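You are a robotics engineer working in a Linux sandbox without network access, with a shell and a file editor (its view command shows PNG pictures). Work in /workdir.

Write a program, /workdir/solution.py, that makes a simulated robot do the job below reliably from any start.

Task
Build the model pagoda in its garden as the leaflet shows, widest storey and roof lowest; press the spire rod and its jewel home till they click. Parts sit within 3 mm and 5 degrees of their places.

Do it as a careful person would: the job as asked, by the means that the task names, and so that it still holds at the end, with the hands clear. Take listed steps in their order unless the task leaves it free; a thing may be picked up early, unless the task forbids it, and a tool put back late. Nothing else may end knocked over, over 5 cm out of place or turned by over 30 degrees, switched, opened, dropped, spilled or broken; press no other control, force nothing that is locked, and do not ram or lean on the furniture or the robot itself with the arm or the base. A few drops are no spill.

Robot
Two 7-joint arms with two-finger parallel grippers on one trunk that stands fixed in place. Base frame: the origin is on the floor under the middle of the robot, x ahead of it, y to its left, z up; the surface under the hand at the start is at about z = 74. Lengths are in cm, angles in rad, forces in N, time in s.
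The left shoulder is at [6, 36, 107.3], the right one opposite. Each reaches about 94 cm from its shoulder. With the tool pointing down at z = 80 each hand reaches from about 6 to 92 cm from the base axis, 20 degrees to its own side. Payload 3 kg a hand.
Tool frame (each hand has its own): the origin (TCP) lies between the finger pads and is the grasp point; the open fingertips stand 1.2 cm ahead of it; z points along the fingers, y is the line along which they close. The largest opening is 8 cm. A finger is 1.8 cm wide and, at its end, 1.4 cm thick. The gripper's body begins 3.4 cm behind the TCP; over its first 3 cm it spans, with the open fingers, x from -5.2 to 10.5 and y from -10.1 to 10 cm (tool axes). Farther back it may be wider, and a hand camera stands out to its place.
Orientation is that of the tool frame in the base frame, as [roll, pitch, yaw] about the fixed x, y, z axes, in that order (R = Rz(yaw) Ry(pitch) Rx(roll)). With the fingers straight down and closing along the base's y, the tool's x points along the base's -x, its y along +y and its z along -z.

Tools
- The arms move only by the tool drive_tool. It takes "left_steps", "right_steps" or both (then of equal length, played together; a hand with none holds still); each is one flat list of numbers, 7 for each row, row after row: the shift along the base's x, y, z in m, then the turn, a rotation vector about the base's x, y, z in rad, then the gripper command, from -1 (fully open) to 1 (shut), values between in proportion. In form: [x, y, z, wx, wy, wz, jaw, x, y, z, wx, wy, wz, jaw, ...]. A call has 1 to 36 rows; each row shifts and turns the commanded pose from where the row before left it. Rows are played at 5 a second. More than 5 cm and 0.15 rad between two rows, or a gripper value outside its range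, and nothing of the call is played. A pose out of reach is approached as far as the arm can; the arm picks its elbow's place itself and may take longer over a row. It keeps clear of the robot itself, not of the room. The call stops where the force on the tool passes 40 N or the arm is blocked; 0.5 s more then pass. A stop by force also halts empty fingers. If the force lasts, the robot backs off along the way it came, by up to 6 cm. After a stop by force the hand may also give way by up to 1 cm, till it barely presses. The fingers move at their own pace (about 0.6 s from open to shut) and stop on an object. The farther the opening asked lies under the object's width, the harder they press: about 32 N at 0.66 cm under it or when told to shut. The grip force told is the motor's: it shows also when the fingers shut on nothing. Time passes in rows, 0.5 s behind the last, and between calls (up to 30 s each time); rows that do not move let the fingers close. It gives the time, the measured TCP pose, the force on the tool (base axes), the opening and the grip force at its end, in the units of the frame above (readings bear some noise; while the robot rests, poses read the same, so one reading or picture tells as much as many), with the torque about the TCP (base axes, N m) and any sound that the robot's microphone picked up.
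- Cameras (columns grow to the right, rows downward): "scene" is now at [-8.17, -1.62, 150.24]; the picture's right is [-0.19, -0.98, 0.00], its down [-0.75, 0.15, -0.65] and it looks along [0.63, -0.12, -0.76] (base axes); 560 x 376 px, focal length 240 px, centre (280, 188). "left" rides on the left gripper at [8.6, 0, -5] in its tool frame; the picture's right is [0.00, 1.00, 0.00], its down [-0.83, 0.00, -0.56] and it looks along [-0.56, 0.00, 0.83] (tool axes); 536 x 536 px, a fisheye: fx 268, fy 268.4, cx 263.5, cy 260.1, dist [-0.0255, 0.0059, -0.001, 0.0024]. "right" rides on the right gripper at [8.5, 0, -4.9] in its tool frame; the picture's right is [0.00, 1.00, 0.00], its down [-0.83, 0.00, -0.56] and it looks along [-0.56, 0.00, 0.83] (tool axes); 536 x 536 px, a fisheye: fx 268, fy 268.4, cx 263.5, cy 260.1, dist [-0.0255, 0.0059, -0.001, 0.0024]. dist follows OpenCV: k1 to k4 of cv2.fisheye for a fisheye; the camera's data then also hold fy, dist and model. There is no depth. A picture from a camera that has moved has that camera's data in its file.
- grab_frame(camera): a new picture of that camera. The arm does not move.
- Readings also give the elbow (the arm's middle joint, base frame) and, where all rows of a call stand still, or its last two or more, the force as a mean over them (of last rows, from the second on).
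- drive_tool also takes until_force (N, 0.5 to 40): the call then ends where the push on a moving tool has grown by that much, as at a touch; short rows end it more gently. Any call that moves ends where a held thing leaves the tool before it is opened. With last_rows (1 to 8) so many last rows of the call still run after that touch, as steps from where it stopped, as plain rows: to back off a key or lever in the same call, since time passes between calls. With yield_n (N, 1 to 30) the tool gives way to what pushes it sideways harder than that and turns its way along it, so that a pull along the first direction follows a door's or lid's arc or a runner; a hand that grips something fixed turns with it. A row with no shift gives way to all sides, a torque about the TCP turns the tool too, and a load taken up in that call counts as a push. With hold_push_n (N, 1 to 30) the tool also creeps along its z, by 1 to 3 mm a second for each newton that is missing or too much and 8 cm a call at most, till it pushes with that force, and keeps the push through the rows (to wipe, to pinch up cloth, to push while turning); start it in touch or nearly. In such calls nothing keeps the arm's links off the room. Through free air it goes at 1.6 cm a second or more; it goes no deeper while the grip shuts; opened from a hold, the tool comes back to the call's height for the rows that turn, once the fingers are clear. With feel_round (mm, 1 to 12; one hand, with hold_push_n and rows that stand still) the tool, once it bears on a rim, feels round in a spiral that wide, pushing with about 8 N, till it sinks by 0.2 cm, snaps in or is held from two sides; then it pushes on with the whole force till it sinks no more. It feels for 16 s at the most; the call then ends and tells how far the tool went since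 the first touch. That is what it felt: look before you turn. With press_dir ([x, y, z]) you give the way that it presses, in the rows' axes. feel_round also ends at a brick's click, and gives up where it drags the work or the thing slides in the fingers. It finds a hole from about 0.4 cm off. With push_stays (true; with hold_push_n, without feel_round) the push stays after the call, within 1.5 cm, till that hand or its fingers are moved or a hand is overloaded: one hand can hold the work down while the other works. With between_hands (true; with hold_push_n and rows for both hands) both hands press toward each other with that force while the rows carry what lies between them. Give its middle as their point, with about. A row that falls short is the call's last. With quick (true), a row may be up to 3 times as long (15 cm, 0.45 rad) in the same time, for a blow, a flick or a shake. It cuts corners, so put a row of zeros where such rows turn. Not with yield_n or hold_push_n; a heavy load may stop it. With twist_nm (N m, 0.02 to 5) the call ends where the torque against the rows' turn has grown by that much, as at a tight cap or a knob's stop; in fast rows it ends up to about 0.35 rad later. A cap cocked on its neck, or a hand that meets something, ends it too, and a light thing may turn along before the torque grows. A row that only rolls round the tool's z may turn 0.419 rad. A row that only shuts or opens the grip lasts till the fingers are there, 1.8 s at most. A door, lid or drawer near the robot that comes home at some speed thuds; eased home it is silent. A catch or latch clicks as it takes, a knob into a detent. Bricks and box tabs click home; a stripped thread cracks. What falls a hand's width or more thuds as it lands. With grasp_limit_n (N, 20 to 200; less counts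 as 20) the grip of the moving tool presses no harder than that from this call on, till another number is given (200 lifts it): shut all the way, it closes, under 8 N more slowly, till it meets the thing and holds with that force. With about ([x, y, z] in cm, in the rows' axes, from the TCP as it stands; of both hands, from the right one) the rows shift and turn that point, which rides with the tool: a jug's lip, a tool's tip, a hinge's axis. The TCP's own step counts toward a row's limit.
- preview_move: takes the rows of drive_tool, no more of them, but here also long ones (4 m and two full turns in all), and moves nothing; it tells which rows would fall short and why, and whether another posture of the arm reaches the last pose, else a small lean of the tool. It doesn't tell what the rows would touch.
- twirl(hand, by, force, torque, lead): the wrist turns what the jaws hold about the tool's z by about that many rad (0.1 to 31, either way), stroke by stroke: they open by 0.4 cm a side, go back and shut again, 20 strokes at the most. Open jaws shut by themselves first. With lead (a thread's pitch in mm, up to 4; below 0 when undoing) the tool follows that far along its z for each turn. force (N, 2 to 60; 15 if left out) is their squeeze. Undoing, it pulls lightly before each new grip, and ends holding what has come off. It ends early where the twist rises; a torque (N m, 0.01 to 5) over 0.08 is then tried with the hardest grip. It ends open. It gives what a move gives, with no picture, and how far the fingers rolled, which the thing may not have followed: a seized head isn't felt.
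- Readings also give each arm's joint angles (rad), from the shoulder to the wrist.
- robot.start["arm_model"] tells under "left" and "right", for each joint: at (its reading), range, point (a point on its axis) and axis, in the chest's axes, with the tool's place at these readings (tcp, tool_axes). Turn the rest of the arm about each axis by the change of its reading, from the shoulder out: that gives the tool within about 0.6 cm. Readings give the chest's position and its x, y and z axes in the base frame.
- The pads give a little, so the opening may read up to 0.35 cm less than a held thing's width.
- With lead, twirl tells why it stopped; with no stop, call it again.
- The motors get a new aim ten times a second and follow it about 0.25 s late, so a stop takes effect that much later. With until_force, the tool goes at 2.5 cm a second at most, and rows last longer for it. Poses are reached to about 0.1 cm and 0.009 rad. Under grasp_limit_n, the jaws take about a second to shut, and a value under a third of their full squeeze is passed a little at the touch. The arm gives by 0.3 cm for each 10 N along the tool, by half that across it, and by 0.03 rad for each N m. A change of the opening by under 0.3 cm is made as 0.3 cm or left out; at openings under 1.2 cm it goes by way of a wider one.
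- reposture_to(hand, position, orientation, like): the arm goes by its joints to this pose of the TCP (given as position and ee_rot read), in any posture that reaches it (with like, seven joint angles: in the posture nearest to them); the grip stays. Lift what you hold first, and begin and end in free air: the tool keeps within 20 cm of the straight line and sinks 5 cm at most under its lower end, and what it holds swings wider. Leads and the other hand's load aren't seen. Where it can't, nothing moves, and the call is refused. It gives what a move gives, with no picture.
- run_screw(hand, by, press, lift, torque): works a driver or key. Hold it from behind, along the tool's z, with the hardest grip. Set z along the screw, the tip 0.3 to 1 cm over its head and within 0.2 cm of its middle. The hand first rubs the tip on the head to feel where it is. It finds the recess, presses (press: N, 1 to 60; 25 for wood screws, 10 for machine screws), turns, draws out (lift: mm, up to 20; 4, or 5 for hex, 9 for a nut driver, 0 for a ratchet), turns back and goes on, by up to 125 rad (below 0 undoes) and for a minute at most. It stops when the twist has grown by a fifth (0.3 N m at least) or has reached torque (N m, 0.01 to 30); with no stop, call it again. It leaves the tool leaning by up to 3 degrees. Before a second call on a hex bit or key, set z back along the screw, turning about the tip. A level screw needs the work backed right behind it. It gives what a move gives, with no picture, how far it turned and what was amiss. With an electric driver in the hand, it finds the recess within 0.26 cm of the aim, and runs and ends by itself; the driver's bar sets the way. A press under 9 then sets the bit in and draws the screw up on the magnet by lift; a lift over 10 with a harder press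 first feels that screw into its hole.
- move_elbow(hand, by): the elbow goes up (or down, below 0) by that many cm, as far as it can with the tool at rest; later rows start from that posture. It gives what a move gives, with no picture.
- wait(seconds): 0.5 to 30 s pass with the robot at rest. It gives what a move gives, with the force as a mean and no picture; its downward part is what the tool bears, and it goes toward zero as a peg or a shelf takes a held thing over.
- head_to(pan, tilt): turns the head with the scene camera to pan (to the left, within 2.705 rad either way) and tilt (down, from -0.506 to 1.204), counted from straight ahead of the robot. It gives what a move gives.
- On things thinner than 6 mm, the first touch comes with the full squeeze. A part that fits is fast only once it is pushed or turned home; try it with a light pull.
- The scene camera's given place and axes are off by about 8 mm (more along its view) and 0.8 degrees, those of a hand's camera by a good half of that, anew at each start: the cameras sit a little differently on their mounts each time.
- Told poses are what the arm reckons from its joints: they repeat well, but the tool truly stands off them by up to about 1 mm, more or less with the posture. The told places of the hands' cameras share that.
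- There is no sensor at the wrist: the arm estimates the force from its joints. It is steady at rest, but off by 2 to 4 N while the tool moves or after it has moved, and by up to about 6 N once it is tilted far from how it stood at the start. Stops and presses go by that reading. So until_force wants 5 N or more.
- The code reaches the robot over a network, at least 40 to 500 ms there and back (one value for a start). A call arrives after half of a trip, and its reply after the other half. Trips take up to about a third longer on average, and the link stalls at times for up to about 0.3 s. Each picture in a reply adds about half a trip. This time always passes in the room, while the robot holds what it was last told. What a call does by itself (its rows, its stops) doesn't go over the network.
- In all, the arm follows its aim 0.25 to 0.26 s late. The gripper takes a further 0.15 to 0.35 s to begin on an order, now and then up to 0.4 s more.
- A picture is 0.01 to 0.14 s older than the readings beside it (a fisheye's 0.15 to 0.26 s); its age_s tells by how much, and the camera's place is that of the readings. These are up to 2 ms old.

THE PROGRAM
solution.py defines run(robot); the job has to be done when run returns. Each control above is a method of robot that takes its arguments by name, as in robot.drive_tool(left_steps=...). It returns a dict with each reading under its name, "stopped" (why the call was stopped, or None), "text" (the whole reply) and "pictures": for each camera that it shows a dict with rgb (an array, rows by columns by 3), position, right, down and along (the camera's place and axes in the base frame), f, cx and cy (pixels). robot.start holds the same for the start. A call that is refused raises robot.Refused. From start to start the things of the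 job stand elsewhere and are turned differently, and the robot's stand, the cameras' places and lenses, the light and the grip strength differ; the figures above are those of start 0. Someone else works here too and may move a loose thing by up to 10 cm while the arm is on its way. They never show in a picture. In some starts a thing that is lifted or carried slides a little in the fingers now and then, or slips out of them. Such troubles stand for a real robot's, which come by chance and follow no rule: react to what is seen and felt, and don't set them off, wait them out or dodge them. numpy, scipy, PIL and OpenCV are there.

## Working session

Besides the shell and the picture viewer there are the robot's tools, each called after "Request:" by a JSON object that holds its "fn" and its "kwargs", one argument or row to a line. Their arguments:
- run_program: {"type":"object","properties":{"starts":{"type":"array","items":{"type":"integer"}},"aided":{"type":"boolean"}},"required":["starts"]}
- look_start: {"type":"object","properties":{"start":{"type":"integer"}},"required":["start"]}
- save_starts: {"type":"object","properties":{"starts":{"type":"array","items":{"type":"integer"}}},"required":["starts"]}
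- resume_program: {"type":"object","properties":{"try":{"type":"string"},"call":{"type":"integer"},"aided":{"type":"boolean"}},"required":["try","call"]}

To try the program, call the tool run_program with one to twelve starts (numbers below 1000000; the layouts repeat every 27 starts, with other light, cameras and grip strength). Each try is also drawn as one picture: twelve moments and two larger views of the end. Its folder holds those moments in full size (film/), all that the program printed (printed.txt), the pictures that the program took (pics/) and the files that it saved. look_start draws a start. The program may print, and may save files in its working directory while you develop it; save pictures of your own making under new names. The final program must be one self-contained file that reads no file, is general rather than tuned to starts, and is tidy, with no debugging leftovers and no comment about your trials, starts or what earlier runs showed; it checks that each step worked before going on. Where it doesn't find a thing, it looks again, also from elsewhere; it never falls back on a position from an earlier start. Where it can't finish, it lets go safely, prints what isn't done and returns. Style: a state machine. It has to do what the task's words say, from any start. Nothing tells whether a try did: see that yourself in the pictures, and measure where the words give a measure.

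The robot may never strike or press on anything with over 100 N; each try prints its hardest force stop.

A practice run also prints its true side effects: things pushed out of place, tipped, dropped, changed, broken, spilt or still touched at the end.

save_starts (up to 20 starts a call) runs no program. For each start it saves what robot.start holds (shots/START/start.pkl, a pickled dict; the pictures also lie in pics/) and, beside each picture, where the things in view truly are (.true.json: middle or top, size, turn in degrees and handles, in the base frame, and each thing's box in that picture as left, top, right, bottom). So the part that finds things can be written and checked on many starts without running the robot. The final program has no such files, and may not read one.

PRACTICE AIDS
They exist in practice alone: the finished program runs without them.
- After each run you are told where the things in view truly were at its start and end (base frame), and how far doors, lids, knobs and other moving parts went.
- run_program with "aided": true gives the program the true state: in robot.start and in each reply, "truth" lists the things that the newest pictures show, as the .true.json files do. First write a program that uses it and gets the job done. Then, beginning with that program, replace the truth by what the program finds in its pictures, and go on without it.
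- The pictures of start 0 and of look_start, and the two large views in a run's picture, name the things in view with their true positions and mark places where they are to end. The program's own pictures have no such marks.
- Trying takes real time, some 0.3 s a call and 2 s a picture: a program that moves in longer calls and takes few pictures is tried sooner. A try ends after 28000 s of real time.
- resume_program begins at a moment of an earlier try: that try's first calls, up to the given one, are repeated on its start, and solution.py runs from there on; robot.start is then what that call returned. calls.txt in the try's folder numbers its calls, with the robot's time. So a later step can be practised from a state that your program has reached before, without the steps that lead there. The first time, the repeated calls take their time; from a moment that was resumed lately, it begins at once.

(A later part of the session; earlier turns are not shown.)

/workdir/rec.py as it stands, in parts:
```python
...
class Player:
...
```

```bash
cd /workdir; cat devrun.py devhooks.py brief.py js.py replay.py; ls runs | tail -20; cat v/b2.py
```

```text
"""dev only: runs the state machine with logs, checkpoints and sheets"""
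import pickle,time,os,sys,io,traceback,json
import sol,dbg
from sol import *
from rec import Recorder
KINDS={k.name:k for k in PARTS+[GARDEN,RACK,LEAFLET]}
class P(pickle.Pickler):
    def persistent_id(s,o):
        if isinstance(o,Kind) and o.name in KINDS: return ('kind',o.name)
        if isinstance(o,Lens): return ('lens',o.side)
        if type(o).__name__ in('Recorder','Player','Traced'): return ('robot',0)
        if isinstance(o,View): return ('view',0)
def load_job(path,robot):
    lenses=pickle.load(open(os.path.dirname(path)+'/lenses.pkl','rb'))
    class U(pickle.Unpickler):
        def persistent_load(s,p):
            if p[0]=='lens':
                l=Lens({**lenses[p[1]],'rgb':np.zeros((536,536,3))}); l.side=p[1]; return l
            return KINDS[p[1]] if p[0]=='kind' else robot if p[0]=='robot' else None
    job,name,n=U(open(path,'rb')).load(); return job,name,n,lenses
def log(*a):
    with open('trace.txt','a') as f: print(*a,file=f)
def f2(v,n=2): return ' '.join(f'{x:.{n}f}' for x in np.ravel(v))
def off(m): return f2(m[:3,3])+' / '+f2(turn_between(np.eye(4),m)/DEGREE,1)
def main(robot,resume=None,stop=None,hook=None):
    robot=Recorder(robot)
    if resume:
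        job,name,robot.n,lenses=load_job(resume,robot); state=getattr(job,name); open('resumed','w')
    else:
        job=Job(robot); state=job.find_garden
        lenses={a.side:{k:v for k,v in robot.start['pictures'][a.side].items() if k!='rgb'} for a in job.rig.arms}
        for a in job.rig.arms: a.lens.side=a.side
    pickle.dump(lenses,open('lenses.pkl','wb'))
    import devhooks; devhooks.install(job,robot,log)
    t0=time.time()
    while state:
        name=state.__name__
        if name not in('find_garden','calibrate','survey'): P(open(f'job_{robot.n}_{name}.pkl','wb')).dump((job,name,robot.n))
        log(f'[{robot.n}] t{robot.last.get("t",0):.0f} cpu{time.process_time():.0f} {name}',devhooks.describe(job,name))
        if stop and stop(job,name): break
        try: state=(hook and hook(job,name)) or state()
        except Exception:
            log(traceback.format_exc()); print('CRASH',traceback.format_exc()[-400:]); break
    print('built',sum(bool(s.body) for s in job.slots),'tries',''.join(str(min(9,s.tries)) for s in job.slots),f'cpu {time.process_time():.0f} real {time.time()-t0:.0f}')
import sol,dbg,cv2
from sol import *
def f2(v,n=2): return ' '.join(f'{x:.{n}f}' for x in np.ravel(v))
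def off(m): return f2(m[:3,3])+' / '+f2(turn_between(np.eye(4),m)/DEGREE,1)
def tilt(t): return np.arccos(-t[2,2])/DEGREE
def describe(job,name):
    tr=job.transfer
    if name=='approach':
        pick,place=tr.body.pose@tr.hold,tr.target@tr.hold
        return f'=== {"" if tr.slot else "VIA "}{tr.body.kind.name} {tr.arm.side[0]} c{tr.cost:.1f} w{tr.width:.1f} t{tilt(pick):.0f}/{tilt(place):.0f} y{swing_and_yaw(pick)[1]/DEGREE:.0f}/{swing_and_yaw(place)[1]/DEGREE:.0f} at {f2(tr.body.middle,1)}'
    if name=='grasp': return f'q{tr.body.quality:.2f} at {f2(tr.body.middle)}'
    if name=='carry': return f'open {tr.arm.opening}'
    if name=='search': return 'missing '+str([k.name for k in job.scene.missing()])
    if name=='align' and not job.looks and not job.pecks:
        o=job.rig.other(tr.arm); d=placed(o.pose,CAMERA)-placed(job.slot.pose,(0,0,job.slot.depth))
        return f'observer az{np.arctan2(d[1],d[0])/DEGREE:.0f} rise{np.arcsin(d[2]/length(d))/DEGREE:.0f} d{length(d):.0f} t{tilt(o.pose):.0f}'
    if name=='choose' and hasattr(job,'miss'):
        m=job.miss; del job.miss; return f'miss {off(m)} q{tr.body.quality:.2f}'
    return ''
def install(job,robot,log):
    def joint(arm,slot,scene,views,orig=sol.measure_joint):
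        orig(arm,slot,scene,views); garden,bodies=scene.garden,scene.bodies
        L=arm.load; rel=inverse(alike(L.kind,slot.pose,L.pose))@L.pose
        log(f'   [{robot.n}] joint {off(rel)} grip {off(job.transfer.hold@arm.grip)} q{agreement(L,views,bodies) or 0:.2f} base q{agreement(slot.base.body,views,bodies) or 0:.2f} drift {f2((inverse(views[1].told@views[1].arm.mount)@views[1].pose)[:3,3])} garden {f2(garden.pose[:3,3])}')
        crop=[L,Body(L.kind,slot.pose)]
        dbg.sheet([dbg.draw(v,[L]+[b for b in bodies if b.built],bodies,380,crop,f'{robot.n} {L.kind.name}',pad=22) for v in views],f'j_{robot.n}.png',2)
    sol.measure_joint=joint
    def creep(rig,arm,goal,stride=0.45,force=8,orig=Rig.creep):
        ok=orig(rig,arm,goal,stride,force); r=robot.last
        if stride<0.3 or not ok:
            rel=off(inverse(alike(arm.load.kind,job.slot.pose,arm.load.pose))@arm.load.pose) if arm.load and job.transfer.slot else 'miss '+f2(arm.pose[:3,3]-goal[:3,3])
            log(f'   [{robot.n}] creep {"ok" if ok else "STOP"} {rel} F {f2(arm.force,1)} T {f2(r[arm.side+"_wrist_torque"])} {r.get("heard") or ""} {"" if ok else "" if "as much as was asked" in str(r["stopped"]) else str(r["stopped"])[:110]}')
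        return ok
    Rig.creep=creep
    def travel(rig,arm,goal,spheres,orig=Rig.travel):
        n=robot.n; ok=orig(rig,arm,goal,spheres)
        if not ok: log(f'   [{robot.n}] travel failed {arm.side} calls {robot.n-n} {f2(goal[:3,3],0)} {robot.last.get("stopped") if robot.n-n>1 else ""}')
        return ok
    Rig.travel=travel
"""one line a part"""
import sys,re,glob
def brief(path):
    out=[]; cur=''
    for l in open(path):
        l=l.rstrip()
        m=re.match(r'\[(\d+)\] t(\d+) cpu(\d+) (\w+) ?(.*)',l)
        if m:
            n,t,c,st,rest=m.groups()
            if st=='approach': out.append(cur); cur=f'{n} t{t} '+re.sub(r' y\S+| w\S+','',rest[4:])
            elif st=='choose' and rest: cur+=' | '+rest
            elif st=='align' and rest: cur+=' '+rest.replace('observer ','').replace('rise','r')
            elif st in('search','recover','take_back','back_off','finish','press'): cur+=f' {st.upper()}@{n} {rest}'
        elif 'STOP' in l: cur+=' S'+re.search(r'STOP (?:miss )?\S+ \S+ (\S+)',l).group(1)+(' !'+l[l.index('stopped'):][:90] if 'stopped' in l else '')
        elif 'travel failed' in l: cur+=' TF'+(' !'+l[l.index('stopped'):][:80] if 'stopped' in l else '')
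        elif 'joint' not in l and 'creep' not in l: cur+=' '+l.strip()[-150:]
        if 'snap' in l or 'click' in l: cur+=' SNAP'
    return '\n'.join(out+[cur])
if __name__=='__main__':
  for r in sys.argv[1:]:
    for d in sorted(glob.glob(f'/workdir/runs/{r}*')): print('#####',d[14:],brief(d+'/trace.txt'))
import sys,cv2,glob,numpy as np
run=sys.argv[1]; ims=[cv2.imread(f'/workdir/runs/{run}/j_{n}.png') for n in sys.argv[2:]]
if len(ims)%2 and len(ims)>1: ims.append(ims[0]*0)
cv2.imwrite('/workdir/v/a.png',np.vstack([np.hstack(ims[i:i+2]) for i in range(0,len(ims),2)]))
"""dev only: a job from a checkpoint, fed from the log"""
import glob,os,sys
from dbg import *
import rec,devrun
from devhooks import off,f2
LOGS={}
def at(run,n,name='*'):
    if run not in LOGS: LOGS.clear(); LOGS[run]=rec.Player(run)
    p=LOGS[run]
    job,name,n,_=devrun.load_job(glob.glob(f'/workdir/runs/{run}/job_{n}_{name}.pkl')[0],p)
    first=min(int(os.path.basename(f).split('_')[1]) for f in glob.glob(f'/workdir/runs/{run}/job_*.pkl'))
    p.base=first if p.log[1][0]!='grab_frame' or first!=65 and os.path.exists(f'/workdir/runs/{run}/resumed') else 0
    p.base=first if os.path.exists(f'/workdir/runs/{run}/resumed') else 0
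    p.n=n-p.base
    return job,p
def skip_to(job,p,n):
    """feeds the readings up to call n"""
    while p.n+p.base<n:
        p.n+=1; r=p.log[p.n][2]
        if isinstance(r,dict) and 'left_position' in r: job.rig.read(r)
def checkpoints(run,name): return sorted(int(os.path.basename(f).split('_')[1]) for f in glob.glob(f'/workdir/runs/{run}/job_*_{name}.pkl'))
016_start13
016_start14
016_start21
016_start8
017_start0
018_start0
018_start1
018_start2
018_start3
018_start4
018_start5
018_start6
018_start7
018_start9
019_start1
020_start1
021_start1
021_start2
021_start4
021_start7
from dbg import *
import sys,os,rec; sys.path.insert(0,'v')
from b1 import load,KINDS,T
G27=pickle.load(open('garden27.pkl','rb'))
def truth_body(t):
    nm=t['name'].replace('pagoda ','').replace('model ','').replace('spire ','')
    k=KINDS[nm]; yaw=(t['yaw']+90*(nm=='stair'))*DEGREE
    tip=k.tips[-1] if t['tilt']>45 else 0
    return Body(k,k.rest(tip,t['centre'][0],t['centre'][1],yaw,t['foot_top_z'][0] if t['foot_top_z'][0]>74.5 else 74),0.8)
def scene_for(s):
    if os.path.exists(f'v/scene_{s}.pkl'): B=[Body(KINDS[n],p,q) for n,p,q in pickle.load(open(f'v/scene_{s}.pkl','rb'))]
    elif os.path.exists(f'runs/018_start{s}') and s not in (0,4): B=load(f'018_start{s}')[0]
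    else:
        g=G27[s]; G=Body(GARDEN,frame((60,round(g[1,3]/5)*5,74)))
        B=[G,Body(LEAFLET,frame((89.5,G.pose[1,3]-3.6,74)))]+[truth_body(t) for t in T[s]]
        if s in (0,4): B+=[b for b in load(f'018_start{s}')[0] if b.kind in (RACK,ROD) or b.kind is JEWEL and b.quality>.7]
    sc=Scene(B[0]); sc.bodies=B; return sc
def tilt(t): return np.arccos(-t[2,2])/DEGREE
def describe(tr):
    pick,place=tr.body.pose@tr.hold,tr.target@tr.hold
    return f'{"" if tr.slot else "VIA "}{tr.body.kind.name} {tr.arm.side[0]} c{tr.cost:.1f} w{tr.width:.1f} t{tilt(pick):.0f}/{tilt(place):.0f} {tr.body.middle[:2].round(0)}'+('' if tr.slot else f'>{tr.target[:2,3].round(0)}')
def simulate(s,verbose=False):
    start=pickle.load(open(f'shots/{s}/start.pkl','rb')); rig=Rig(Still(start)); sc=scene_for(s); pl=Planner(rig.arms,sc.bodies); t0=time.time(); out=[]
    slots=leaflet_steps(sc.garden)
    for n in range(8):
        tr=pl.foresee(slots)
        if not tr: break
        out.append('early '+describe(tr)); tr.body.pose=tr.target
    out.append(f'({time.time()-t0:.0f}s)')
    for slot in slots:
        if not [b for b in sc.all_of(slot.kind) if not b.built]:
            slot.body=Body(slot.kind,slot.pose,built=True); sc.bodies.append(slot.body); continue
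        for n in range(4):
            t=time.time(); tr=pl.plan(slot)
            if tr is None:
                b=[b for b in sc.all_of(slot.kind) if not b.built][0]
                out.append(f'FAIL {slot.kind.name} {b.middle.round(0)} lean {lean(b.pose):.1f} {time.time()-t:.0f}s'); b.pose=slot.pose; b.built=True; slot.body=b; break
            if verbose or tr.cost>4 or not tr.slot: out.append(describe(tr))
            tr.body.pose=tr.target@lifted(-slot.drop*bool(tr.slot))
            if tr.slot: tr.body.built=True; slot.body=tr.body; break
    print(s,f'{time.time()-t0:.0f}s',('\n  ' if verbose else ' | ').join(out),flush=True)
if __name__=='__main__':
    for s in sys.argv[1:]: simulate(int(s),len(sys.argv)<3)
```

```bash
cd /workdir; export PYTHONPATH=$PYTHONPATH:.; awk '/=== rod/{f=1} f' runs/021_start2/trace.txt | cut -c1-200 | head -120; python3 js.py 021_start2 568 575 605 611 698 704 710 716
```

```text
[549] t1070 cpu175 approach === rod r c0.0 w0.6 t0/0 y2/90 at 72.9 -2.2 77.8
[552] t1074 cpu175 grasp q0.78 at 72.63 -2.20 77.79
[556] t1083 cpu175 carry open 0.6
[558] t1090 cpu176 watch 
[560] t1097 cpu176 align observer az75 rise22 d24 t34
   [562] joint -0.35 0.14 2.22 / 0.3 2.1 0.0 grip -0.21 0.14 0.06 / 0.2 2.0 -0.0 q0.74 base q0.65 drift -0.06 -0.02 0.01 garden 59.69 -19.92 74.23
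[566] t1104 cpu177 align 
   [568] joint -0.06 0.03 1.52 / -0.1 -0.2 0.0 grip -0.23 0.16 0.07 / -0.1 1.9 -0.0 q0.75 base q0.69 drift -0.08 -0.03 0.00 garden 59.68 -19.91 74.23
[568] t1104 cpu179 insert 
   [570] creep STOP 0.07 -0.06 1.18 / -0.1 -0.2 0.0 F 1.8 1.5 2.2 T -0.03 0.40 0.05  
   [571] creep STOP 0.08 -0.14 1.17 / -0.5 -0.4 -0.0 F 0.6 1.3 5.1 T -0.11 0.24 -0.10  
   [572] creep STOP -0.00 -0.17 1.18 / -0.9 -0.3 0.0 F 0.5 1.3 4.0 T -0.01 0.30 -0.13  
[572] t1113 cpu179 back_off 
[573] t1114 cpu179 align 
   [575] joint 0.08 -0.06 1.36 / 0.1 0.4 0.0 grip -0.19 0.14 0.05 / 0.1 2.1 -0.0 q0.73 base q0.71 drift -0.07 -0.03 0.01 garden 59.70 -19.93 74.22
[575] t1114 cpu180 insert 
   [580] creep STOP 0.02 -0.10 1.18 / -0.2 -0.1 0.0 F 1.1 2.8 2.2 T -0.33 0.24 -0.06  
   [581] creep STOP 0.07 -0.11 1.17 / -0.2 -0.1 0.0 F 0.5 2.2 3.9 T -0.14 0.21 -0.12  
   [582] creep STOP 0.04 -0.14 1.16 / -0.6 -0.5 -0.0 F 0.1 2.9 5.5 T -0.28 0.17 -0.04  
[582] t1127 cpu180 back_off 
[583] t1129 cpu180 align 
   [585] joint -0.08 0.02 1.34 / 0.0 0.0 0.0 grip -0.31 0.15 0.09 / -0.0 2.3 -0.0 q0.73 base q0.70 drift -0.08 -0.02 0.01 garden 59.68 -19.93 74.23
[585] t1129 cpu181 insert 
   [590] creep STOP -0.01 -0.19 1.20 / -0.3 -0.1 0.0 F -0.4 2.7 2.9 T -0.19 0.03 -0.06  
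   [591] creep STOP -0.03 -0.24 1.18 / -0.3 -0.2 0.0 F 2.0 3.0 4.8 T -0.28 0.34 -0.23  
   [592] creep STOP -0.05 -0.19 1.17 / -0.5 -0.4 0.0 F 2.1 3.0 5.6 T -0.26 0.22 0.00  
[592] t1142 cpu181 back_off 
[593] t1143 cpu181 align 
   [595] joint 0.03 -0.15 1.41 / -0.2 0.2 0.0 grip -0.24 0.16 0.11 / -0.1 2.3 -0.0 q0.69 base q0.71 drift -0.09 -0.05 0.01 garden 59.65 -19.90 74.20
[595] t1143 cpu182 insert 
   [600] creep STOP 0.03 0.04 1.24 / 0.1 0.2 0.0 F 1.9 2.5 2.2 T -0.11 0.28 -0.12  
   [601] creep STOP 0.04 0.03 1.23 / -0.3 -0.1 -0.0 F 1.3 3.4 3.6 T -0.28 0.21 -0.08  
   [602] creep STOP 0.04 -0.01 1.23 / -0.2 0.0 0.0 F 1.5 1.5 3.8 T -0.08 0.22 -0.09  
[602] t1156 cpu182 back_off 
[603] t1158 cpu182 align 
   [605] joint 0.48 0.17 1.46 / 0.2 -7.1 -0.0 grip 0.21 0.14 0.14 / -0.1 -5.3 -0.0 q0.77 base q0.77 drift -0.11 -0.05 0.02 garden 59.67 -19.92 74.20
[609] t1164 cpu183 align 
   [611] joint -0.04 0.02 1.53 / -0.3 1.4 0.0 grip 0.19 0.12 0.14 / -0.3 -4.2 -0.0 q0.69 base q0.74 drift -0.11 -0.08 0.02 garden 59.65 -19.89 74.16
[611] t1164 cpu185 insert 
   [613] creep STOP 0.12 -0.09 0.35 / 0.1 0.1 -0.0 F 1.7 4.3 2.0 T -0.45 0.32 -0.03  
   [614] creep ok 0.29 -0.18 0.21 / 0.0 -0.3 -0.0 F 1.3 4.7 8.7 T -0.20 0.28 -0.08 snap 
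[614] t1172 cpu185 press 
[614] t1172 cpu185 release 
[617] t1178 cpu185 verify 
[621] t1185 cpu185 choose miss 0.22 -0.06 0.20 / -0.7 0.4 0.0 q0.66
[621] t1185 cpu190 approach === dome r c2.2 w2.1 t0/0 y-60/29 at 59.2 -4.7 74.6
[625] t1200 cpu191 grasp q0.82 at 59.18 -4.78 74.60
[629] t1209 cpu191 carry open 1.98
[631] t1217 cpu191 watch 
[633] t1224 cpu192 align observer az60 rise22 d26 t34
   [635] joint -0.11 0.08 6.90 / -1.4 -1.1 0.0 grip -0.00 0.11 0.09 / -1.3 -0.7 0.0 q0.54 base q0.82 drift -0.09 0.03 -0.03 garden 59.65 -19.91 74.30
[639] t1230 cpu193 align 
   [641] joint 0.05 -0.04 5.95 / -0.6 -0.2 -0.0 grip 0.00 0.12 0.08 / -1.8 -0.9 -0.0 q0.55 base q0.81 drift -0.09 0.05 -0.02 garden 59.64 -19.92 74.32
[641] t1230 cpu194 insert 
   [646] creep ok 0.06 -0.05 1.04 / 0.0 0.1 0.0 F 1.3 1.6 0.3 T -0.19 0.34 -0.10  
[646] t1244 cpu194 release 
[649] t1249 cpu194 verify 
[653] t1256 cpu195 choose miss -0.00 -0.00 0.15 / -0.2 0.0 -0.0 q0.68
[653] t1256 cpu196 approach === ring stack r c0.7 w1.7 t7/7 y7/89 at 60.8 21.8 75.6
[656] t1265 cpu197 grasp q0.79 at 60.80 21.82 75.64
[660] t1274 cpu197 carry open 1.71
[662] t1282 cpu197 watch 
[664] t1286 cpu198 align observer az120 rise22 d24 t34
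   [666] joint -0.15 0.19 5.64 / 0.4 -0.7 -0.0 grip -0.06 0.14 0.01 / 0.1 -0.1 -0.0 q0.65 base q0.68 drift -0.04 -0.05 -0.02 garden 59.74 -19.90 74.22
[670] t1293 cpu199 align 
   [672] joint 0.06 -0.04 4.75 / 0.2 -0.2 0.0 grip -0.03 0.12 0.01 / 0.1 0.2 -0.0 q0.69 base q0.75 drift -0.06 -0.03 -0.03 garden 59.74 -19.93 74.22
[672] t1293 cpu200 insert 
   [677] creep ok 0.09 -0.01 0.03 / -0.3 -0.1 -0.0 F 1.5 1.8 3.5 T -0.17 0.29 0.07  
[677] t1307 cpu200 release 
[680] t1312 cpu200 verify 
[684] t1320 cpu202 choose miss 0.21 -0.00 0.01 / 0.2 -0.9 -0.0 q0.75
[684] t1320 cpu202 approach === jewel r c3.6 w1.6 t7/96 y-6/-91 at 40.5 -44.4 74.7
[687] t1328 cpu203 grasp q0.71 at 40.43 -44.51 74.75
[691] t1338 cpu203 carry open 1.53
[694] t1348 cpu203 watch 
[696] t1354 cpu203 align observer az90 rise22 d20 t34
   [698] joint -0.17 -0.05 2.14 / -0.1 2.0 0.0 grip 0.00 0.08 0.00 / 0.1 1.4 0.1 q0.76 base q0.55 drift -0.09 0.01 -0.04 garden 59.75 -19.90 74.22
[702] t1361 cpu205 align 
   [704] joint 0.30 -0.11 1.43 / 1.0 -15.0 -0.0 grip 0.44 0.06 0.02 / 0.2 -13.8 0.1 q0.78 base q0.33 drift -0.07 -0.01 -0.12 garden 59.76 -19.79 74.21
[708] t1368 cpu206 align 
   [710] joint -0.46 -0.08 1.30 / 0.4 8.2 0.0 grip -0.02 0.08 -0.09 / 0.4 -5.5 0.1 q0.71 base q0.50 drift -0.09 -0.01 -0.12 garden 59.73 -19.79 74.22
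[714] t1374 cpu207 align 
   [716] joint 0.00 -0.04 1.32 / 0.6 -0.0 -0.0 grip -0.04 0.07 -0.08 / 0.4 -5.4 0.1 q0.75 base q0.50 drift -0.07 -0.02 -0.10 garden 59.77 -19.81 74.20
[716] t1374 cpu208 insert 
   [721] creep STOP 0.04 -0.06 0.98 / -0.2 -0.2 -0.0 F -1.0 -1.6 3.2 T -0.09 0.08 -0.08  
   [722] creep ok 0.04 0.04 0.18 / -0.3 -0.1 -0.0 F -0.8 -1.7 11.0 T -0.04 0.02 0.01  
[722] t1386 cpu208 press 
   [723] creep STOP 0.10 -0.03 -0.49 / -0.3 -0.3 0.0 F -1.1 -1.5 6.1 T -0.08 0.26 0.04 snap 
[723] t1390 cpu208 release 
[726] t1396 cpu208 verify 
[730] t1402 cpu209 choose miss -0.13 -0.13 0.18 / -0.3 -0.2 -0.0 q0.55
[730] t1402 cpu209 finish 
```

View /workdir/v/a.png

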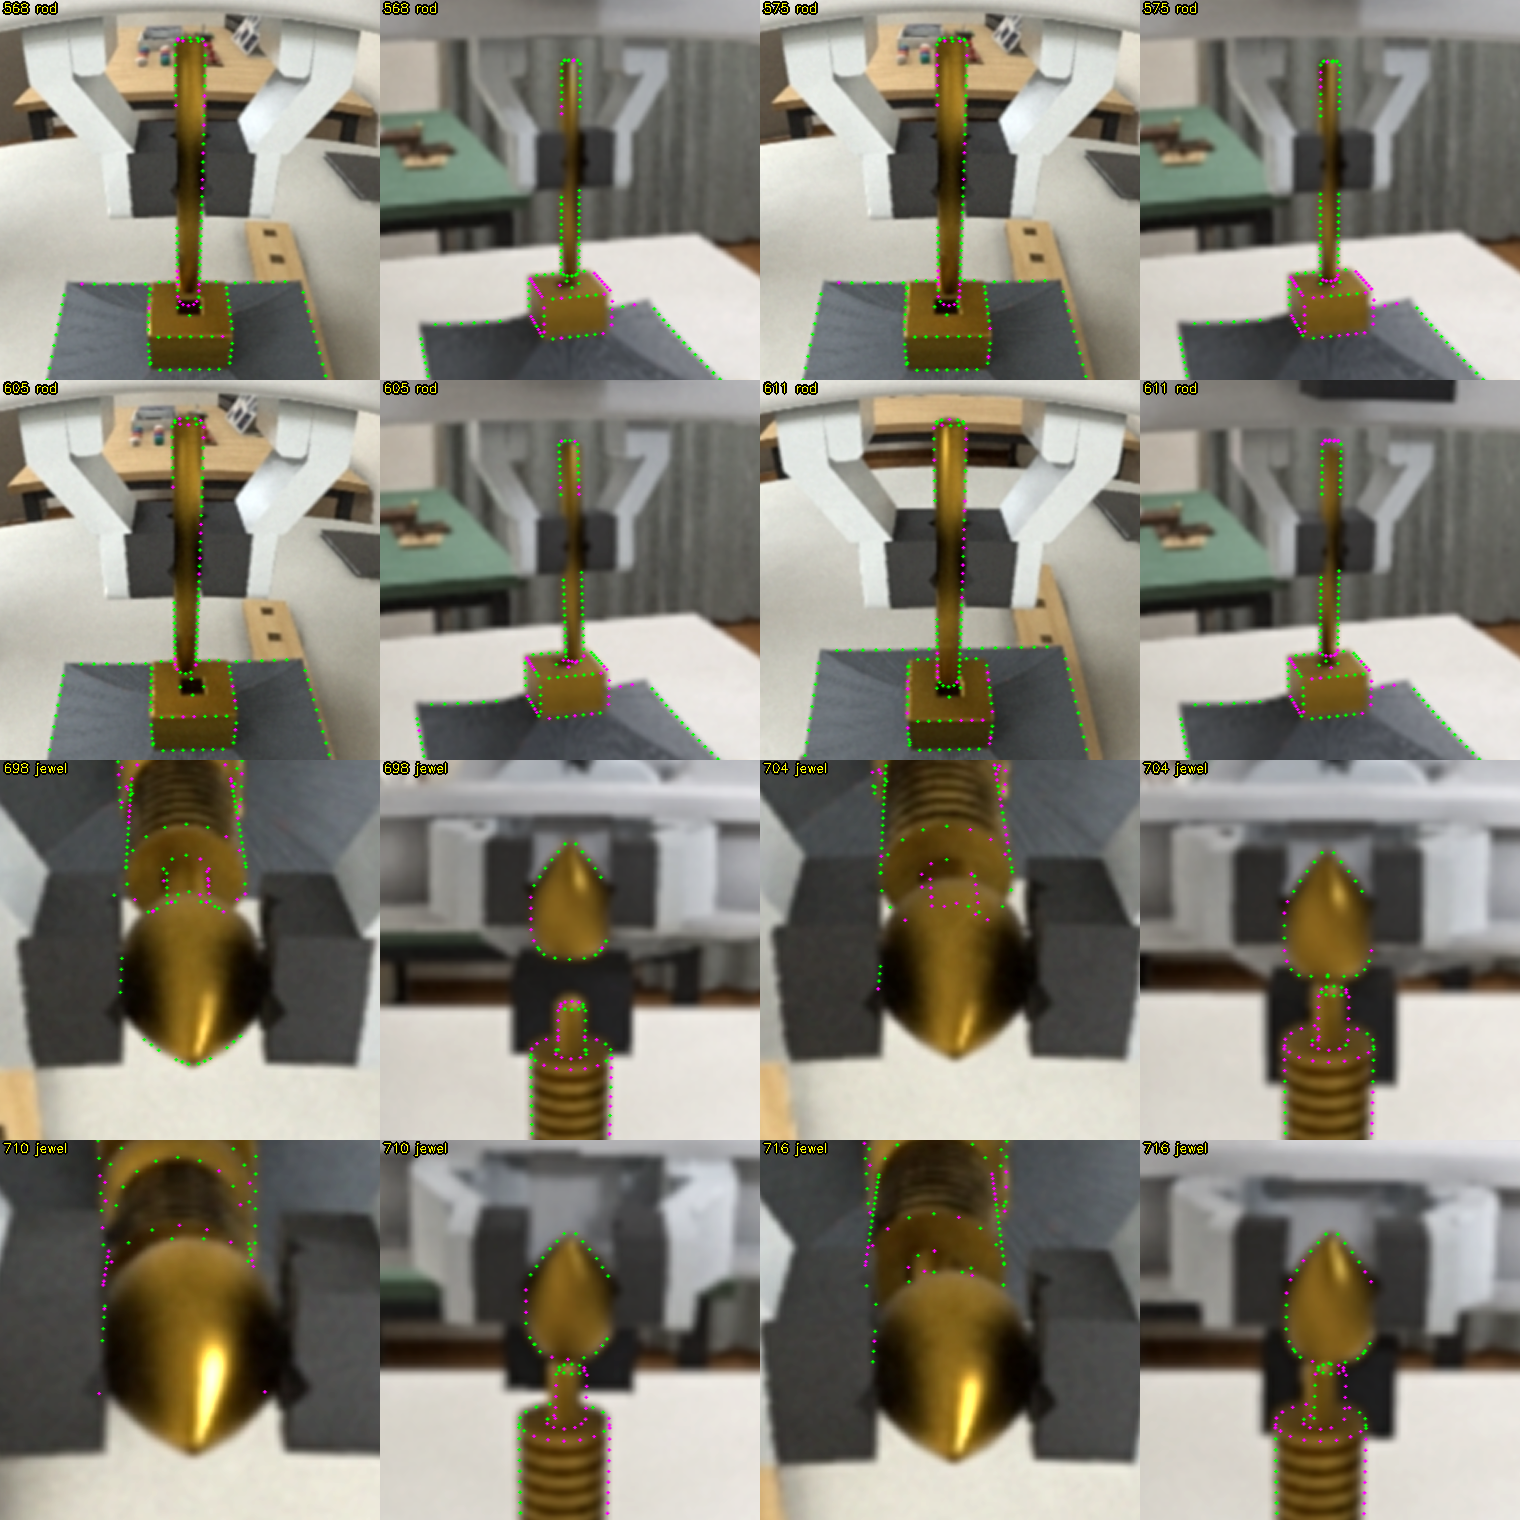

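```bash
cd /workdir; export PYTHONPATH=$PYTHONPATH:.; cat > v/d1.py <<'E'
import sys,rec,numpy as np,glob,os,pickle
for run in sys.argv[1:]:
    p=rec.Player(run); last={}
    for i,(name,args,r) in enumerate(p.log):
        if isinstance(r,dict) and r.get('stopped') and 'left the tool' in str(r['stopped']):
            side='left' if 'left_steps' in args else 'right'
            prev=[x[2] for x in p.log[:i] if isinstance(x[2],dict) and 'left_position' in x[2]]
            print(run,i,side,'t',[q['t'] for q in prev[-3:]],r['t'],'pos',prev[-2][side+'_position'],prev[-1][side+'_position'],r[side+'_position'],'open',prev[-1][side+'_opening'],r[side+'_opening'],r.get('heard'),r['stopped'][:150])
E
python3 v/d1.py 021_start1 021_start2 021_start4 021_start7; grep -h "joint" runs/021*/trace.txt | awk '{g=sqrt($11*$11+$13*$13); if (g>0.35 || $16>4 || $16<-4) print}' | cut -c1-130 | head -30
```

```text
021_start1 576 right t [969.1, 970.9, 973.0] 975.0 pos [55.99, 2.41, 75.33] [55.97, 2.4, 79.85] [55.92, 2.38, 88.92] open 1.95 0.0 None stopped in row 4 (right hand): the held thing left the tool; the commanded pose is now the measured one
021_start2 359 left t [716.3, 718.4, 720.5] 723.1 pos [70.85, 24.5, 75.73] [70.9, 24.48, 80.21] [69.28, 16.43, 88.83] open 4.74 3.75 thud stopped in row 8 (left hand): the held thing left the tool; the commanded pose is now the measured one
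021_start7 344 left t [557.3, 559.1, 561.1] 562.8 pos [72.09, 23.43, 75.67] [72.08, 23.45, 80.22] [72.04, 23.47, 88.67] open 4.73 1.22 thud stopped in row 5 (left hand): the held thing left the tool; the commanded pose is now the measured one
021_start7 415 right t [671.2, 673.0, 675.0] 676.9 pos [45.57, 11.36, 75.79] [45.55, 11.35, 80.3] [45.58, 11.28, 90.76] open 4.25 2.04 thud stopped in row 6 (right hand): the held thing left the tool; the commanded pose is now the measured one
021_start7 464 right t [746.4, 748.2, 750.1] 752.3 pos [76.21, -56.46, 77.11] [76.18, -56.43, 81.57] [76.11, -56.44, 94.17] open 2.86 0.0 thud stopped in row 7 (right hand): the held thing left the tool; the commanded pose is now the measured one
021_start7 536 right t [868.2, 870.0, 872.0] 874.1 pos [80.48, -23.68, 78.02] [80.45, -23.75, 82.49] [80.45, -23.76, 95.09] open 2.18 0.0 thud stopped in row 6 (right hand): the held thing left the tool; the commanded pose is now the measured one
   [321] joint 0.06 -0.10 1.44 / -0.7 -1.6 0.1 grip 0.07 0.01 -0.52 / -0.6 -1.4 0.0 q0.59 base q0.39 drift 0.06 -0.00 -0.15 garden
   [327] joint -0.01 -0.05 1.10 / 0.3 -0.0 0.1 grip 0.06 -0.03 -0.49 / 0.0 -1.4 0.1 q0.60 base q0.27 drift 0.08 0.01 -0.12 garden 
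   [387] joint 0.04 0.10 1.43 / -0.5 -1.5 -0.3 grip 0.08 -0.02 -0.46 / -0.6 -1.6 -0.1 q0.67 base q0.32 drift 0.06 -0.01 -0.09 gard
   [393] joint -0.06 0.05 1.06 / 0.4 0.1 0.3 grip 0.08 -0.00 -0.45 / -0.7 -1.7 -0.1 q0.64 base q0.19 drift 0.06 0.00 -0.09 garden 
   [264] joint -0.07 0.12 1.40 / -0.0 0.3 -0.0 grip -0.03 0.16 -0.50 / -0.1 0.1 0.1 q0.72 base q0.52 drift -0.12 -0.02 -0.08 garde
   [270] joint 0.03 -0.07 1.06 / -0.2 -0.2 -0.1 grip 0.02 0.14 -0.50 / -0.1 0.1 0.1 q0.69 base q0.51 drift -0.11 -0.03 -0.10 garde
   [605] joint 0.48 0.17 1.46 / 0.2 -7.1 -0.0 grip 0.21 0.14 0.14 / -0.1 -5.3 -0.0 q0.77 base q0.77 drift -0.11 -0.05 0.02 garden 
   [611] joint -0.04 0.02 1.53 / -0.3 1.4 0.0 grip 0.19 0.12 0.14 / -0.3 -4.2 -0.0 q0.69 base q0.74 drift -0.11 -0.08 0.02 garden 
   [704] joint 0.30 -0.11 1.43 / 1.0 -15.0 -0.0 grip 0.44 0.06 0.02 / 0.2 -13.8 0.1 q0.78 base q0.33 drift -0.07 -0.01 -0.12 garde
   [710] joint -0.46 -0.08 1.30 / 0.4 8.2 0.0 grip -0.02 0.08 -0.09 / 0.4 -5.5 0.1 q0.71 base q0.50 drift -0.09 -0.01 -0.12 garden
   [716] joint 0.00 -0.04 1.32 / 0.6 -0.0 -0.0 grip -0.04 0.07 -0.08 / 0.4 -5.4 0.1 q0.75 base q0.50 drift -0.07 -0.02 -0.10 garde
   [354] joint 0.07 0.05 1.59 / -0.6 0.3 -0.2 grip -0.01 -0.00 -0.58 / -0.5 -0.0 -0.1 q0.66 base q0.65 drift 0.07 -0.04 -0.00 gard
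   [644] joint -0.03 0.02 1.51 / 0.3 0.2 -0.0 grip -0.23 0.06 0.31 / -0.1 0.5 0.0 q0.80 base q0.00 drift 0.00 0.03 0.02 garden 59.
   [658] joint 0.22 -0.12 1.23 / 0.1 0.2 0.0 grip -0.24 0.03 0.36 / -0.1 0.6 0.0 q0.49 base q0.67 drift 0.03 0.02 0.03 garden 59.6
   [664] joint 1.51 -0.00 0.34 / 0.3 4.7 0.0 grip 1.05 0.08 -0.59 / -0.1 5.3 0.1 q0.56 base q0.50 drift 0.06 0.02 0.04 garden 59.6
   [670] joint 0.26 0.01 1.00 / 0.2 0.1 -0.0 grip 1.46 0.06 -0.96 / 0.1 5.9 0.0 q0.58 base q0.57 drift 0.03 0.02 0.03 garden 59.63
   [676] joint -0.13 0.00 1.37 / -0.1 1.4 -0.0 grip 1.31 0.05 -0.84 / 0.1 6.9 -0.0 q0.59 base q0.00 drift 0.03 0.02 0.03 garden 59
   [688] joint -0.36 -0.03 1.50 / -0.1 0.5 0.0 grip 1.19 0.07 -0.73 / -0.1 7.6 0.0 q0.61 base q0.00 drift 0.01 0.02 0.02 garden 59
   [694] joint 0.03 -0.08 1.34 / 0.3 0.8 -0.0 grip 1.21 0.07 -0.73 / -0.0 8.1 0.0 q0.58 base q0.41 drift 0.01 0.02 0.02 garden 59.
   [703] joint -1.06 0.24 2.39 / -0.1 -11.7 0.0 grip 0.37 0.08 0.43 / -0.1 -3.8 0.1 q0.50 base q0.00 drift -0.00 0.01 0.03 garden 
   [709] joint 0.00 0.11 1.37 / -0.0 -0.0 0.0 grip 0.38 0.10 0.43 / -0.1 -3.9 0.1 q0.46 base q0.00 drift -0.01 0.02 0.02 garden 59
   [718] joint -0.00 -0.09 1.69 / -0.2 0.4 -0.0 grip 0.34 0.09 0.47 / -0.1 -3.8 0.1 q0.48 base q0.53 drift -0.02 0.00 0.02 garden 
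   [722] joint 0.05 -0.11 1.45 / 0.0 0.3 -0.0 grip 0.36 0.07 0.54 / -0.2 -3.6 0.1 q0.53 base q0.37 drift -0.01 0.02 0.01 garden 59
   [732] joint -0.05 -0.03 1.33 / -0.3 0.3 -0.0 grip 0.53 0.04 0.20 / -0.2 -3.5 0.1 q0.45 base q0.00 drift -0.01 0.01 0.02 garden 
   [742] joint 0.39 -0.03 1.27 / -0.5 0.2 0.0 grip 0.86 0.05 0.11 / -0.2 -3.3 0.1 q0.64 base q0.62 drift -0.01 0.02 0.02 garden 59
   [748] joint 0.05 -0.04 1.27 / -0.0 0.3 -0.0 grip 0.85 0.04 0.10 / -0.3 -3.0 0.1 q0.65 base q0.00 drift -0.01 0.03 0.02 garden 5
   [761] joint -0.24 0.09 1.31 / 0.6 0.4 0.0 grip 0.84 0.04 0.23 / -0.4 -2.6 0.1 q0.56 base q0.00 drift -0.02 0.04 0.01 garden 59.
   [767] joint 0.41 -0.00 0.42 / -0.5 35.9 -0.0 grip 1.26 0.05 -0.79 / -0.3 33.3 0.2 q0.49 base q0.51 drift -0.01 0.03 0.02 garden
   [773] joint -0.11 0.05 1.28 / -0.0 0.1 -0.0 grip 1.24 0.09 -0.98 / -0.3 33.3 0.3 q0.35 base q0.38 drift -0.01 0.01 -0.01 garden
   [785] joint 0.19 -0.16 0.72 / 0.4 -0.3 -0.0 grip 1.30 0.08 -0.90 / -0.2 33.1 0.2 q0.49 base q0.00 drift 0.01 0.00 0.01 garden 5
```

```bash
cd /workdir; cat rec.py dbg.py; ls runs/021_start4 | grep -v "^j_\|^job_"; du -sh runs; df -h . | tail -1
```

```text
"""dev only: records the robot's replies, and plays them back"""
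import pickle,copy,cv2,glob,re,numpy as np
class Recorder:
    def __init__(s,robot):
        s.robot=robot; s.start=robot.start; s.Refused=robot.Refused; s.f=open('log.pkl','wb'); pickle.dump(('start',{},robot.start),s.f); s.n=0; s.last=robot.start; s.truth=robot.start.get('truth')
    def __getattr__(s,name):
        def call(**kw):
            try: r=getattr(s.robot,name)(**kw)
            except s.Refused as e:
                pickle.dump((name,kw,e.args),s.f); s.f.flush(); raise
            s.n+=1; q=dict(r)
            if 't' in r: s.last=r
            if r.get('pictures'): q['pictures']={k:{**v,'rgb':cv2.imencode('.png',v['rgb'],[cv2.IMWRITE_PNG_COMPRESSION,1])[1]} for k,v in r['pictures'].items()}; s.truth=r.get('truth')
            pickle.dump((name,kw,q),s.f); s.f.flush(); return r
        return call
def entries(run):
    f=open(f'/workdir/runs/{run}/log.pkl','rb'); out=[]
    while True:
        try: out.append(pickle.load(f))
        except Exception: return out
def decoded(r):
    r=dict(r)
    if r.get('pictures'): r['pictures']={k:{**v,'rgb':v['rgb'] if v['rgb'].ndim==3 else cv2.imdecode(v['rgb'],1)} for k,v in r['pictures'].items()}
    return r
class End(BaseException): pass
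class Player:
    class Refused(Exception): pass
    def __init__(s,run,stop=10**9): s.log=entries(run); s.start=s.last=s.log[0][2]; s.n=0; s.stop=stop; s.truth=None
    def __getattr__(s,name):
        def call(**kw):
            s.n+=1
            if s.n>=min(len(s.log),s.stop): raise End('end of log')
            n,k,r=s.log[s.n]
            if n!=name: raise End(f'call {s.n}: {name} instead of {n}')
            if isinstance(r,tuple): raise s.Refused(*r)
            if 't' in r: s.last=r
            if r.get('pictures'): s.truth=r.get('truth')
            return decoded(r)
        return call
def views(run):
    import sol
    p=Player(run); rig=sol.Rig(p); out=[]
    for i,(n,k,r) in enumerate(p.log):
        if n=='grab_frame' and k['camera']!='scene':
            p.n=i-1; v=rig.look(rig.arms[k['camera']=='left']); v.call=i; v.truth=r.get('truth'); out.append(v)
        elif isinstance(r,dict) and 'left_position' in r: rig.read(r)
    return rig,out
import cv2,numpy as np,pickle,time
import sol
from sol import *
np.set_printoptions(precision=2,suppress=True,linewidth=170)
PAL=np.array([[235,235,235],[0,0,255],[0,200,255],[130,190,230],[0,160,0],[140,80,40],[130,130,130],[30,60,110],[0,0,0]],np.uint8)
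def sheet(ims,name,cols=3):
    ims=list(ims)
    while len(ims)%cols: ims.append(np.zeros_like(ims[0]))
    cv2.imwrite(name,np.vstack([np.hstack(ims[i:i+cols]) for i in range(0,len(ims),cols)]))
def draw(view,bodies,others=(),size=536,crop=None,text='',labels=False,pad=14):
    P=[(b,)+view.outline(b,list(others)+list(bodies))[1:] for b in bodies]
    if crop is not None:
        uv=np.vstack([view.project(placed(b.pose,b.shape.corners)) for b in crop]); c=(uv.min(0)+uv.max(0))/2; h=min(268,(uv.max(0)-uv.min(0)).max()/2+pad)
    else: c=np.array([268,268.]); h=268
    k=-size/2/h; M=np.array([[k,0,size/2-k*c[0]],[0,k,size/2-k*c[1]]])
    im=cv2.warpAffine(PAL[view.labels] if labels else view.image[:,:,::-1],M,(size,size),flags=cv2.INTER_CUBIC)
    if not labels: im=cv2.convertScaleAbs(im,alpha=min(2.2,225/max(np.percentile(im,92),1)))
    for b,uv,n in P:
        if not len(uv): continue
        r,g=view.probe(uv,n,1.5)
        for q,a,s in zip(uv*k+M[:,2],r,g): cv2.circle(im,tuple(int(v) for v in np.round(q*16)),18 if abs(k)>1.5 else 8,(0,255,0) if s>0 and abs(a)<0.6 else (255,0,255),-1,cv2.LINE_AA,4)
    cv2.putText(im,text,(3,12),0,.42,(0,0,0),3); cv2.putText(im,text,(3,12),0,.42,(0,255,255))
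    return im
class Still:
    def __init__(s,start): s.start=start
    def grab_frame(s,camera): return s.start
calls.txt
film
film.png
lenses.pkl
log.pkl
pics
printed.txt
solution.py
trace.txt
1.3G	runs
/dev/vda        252G  2.9G   79G   4% /
```

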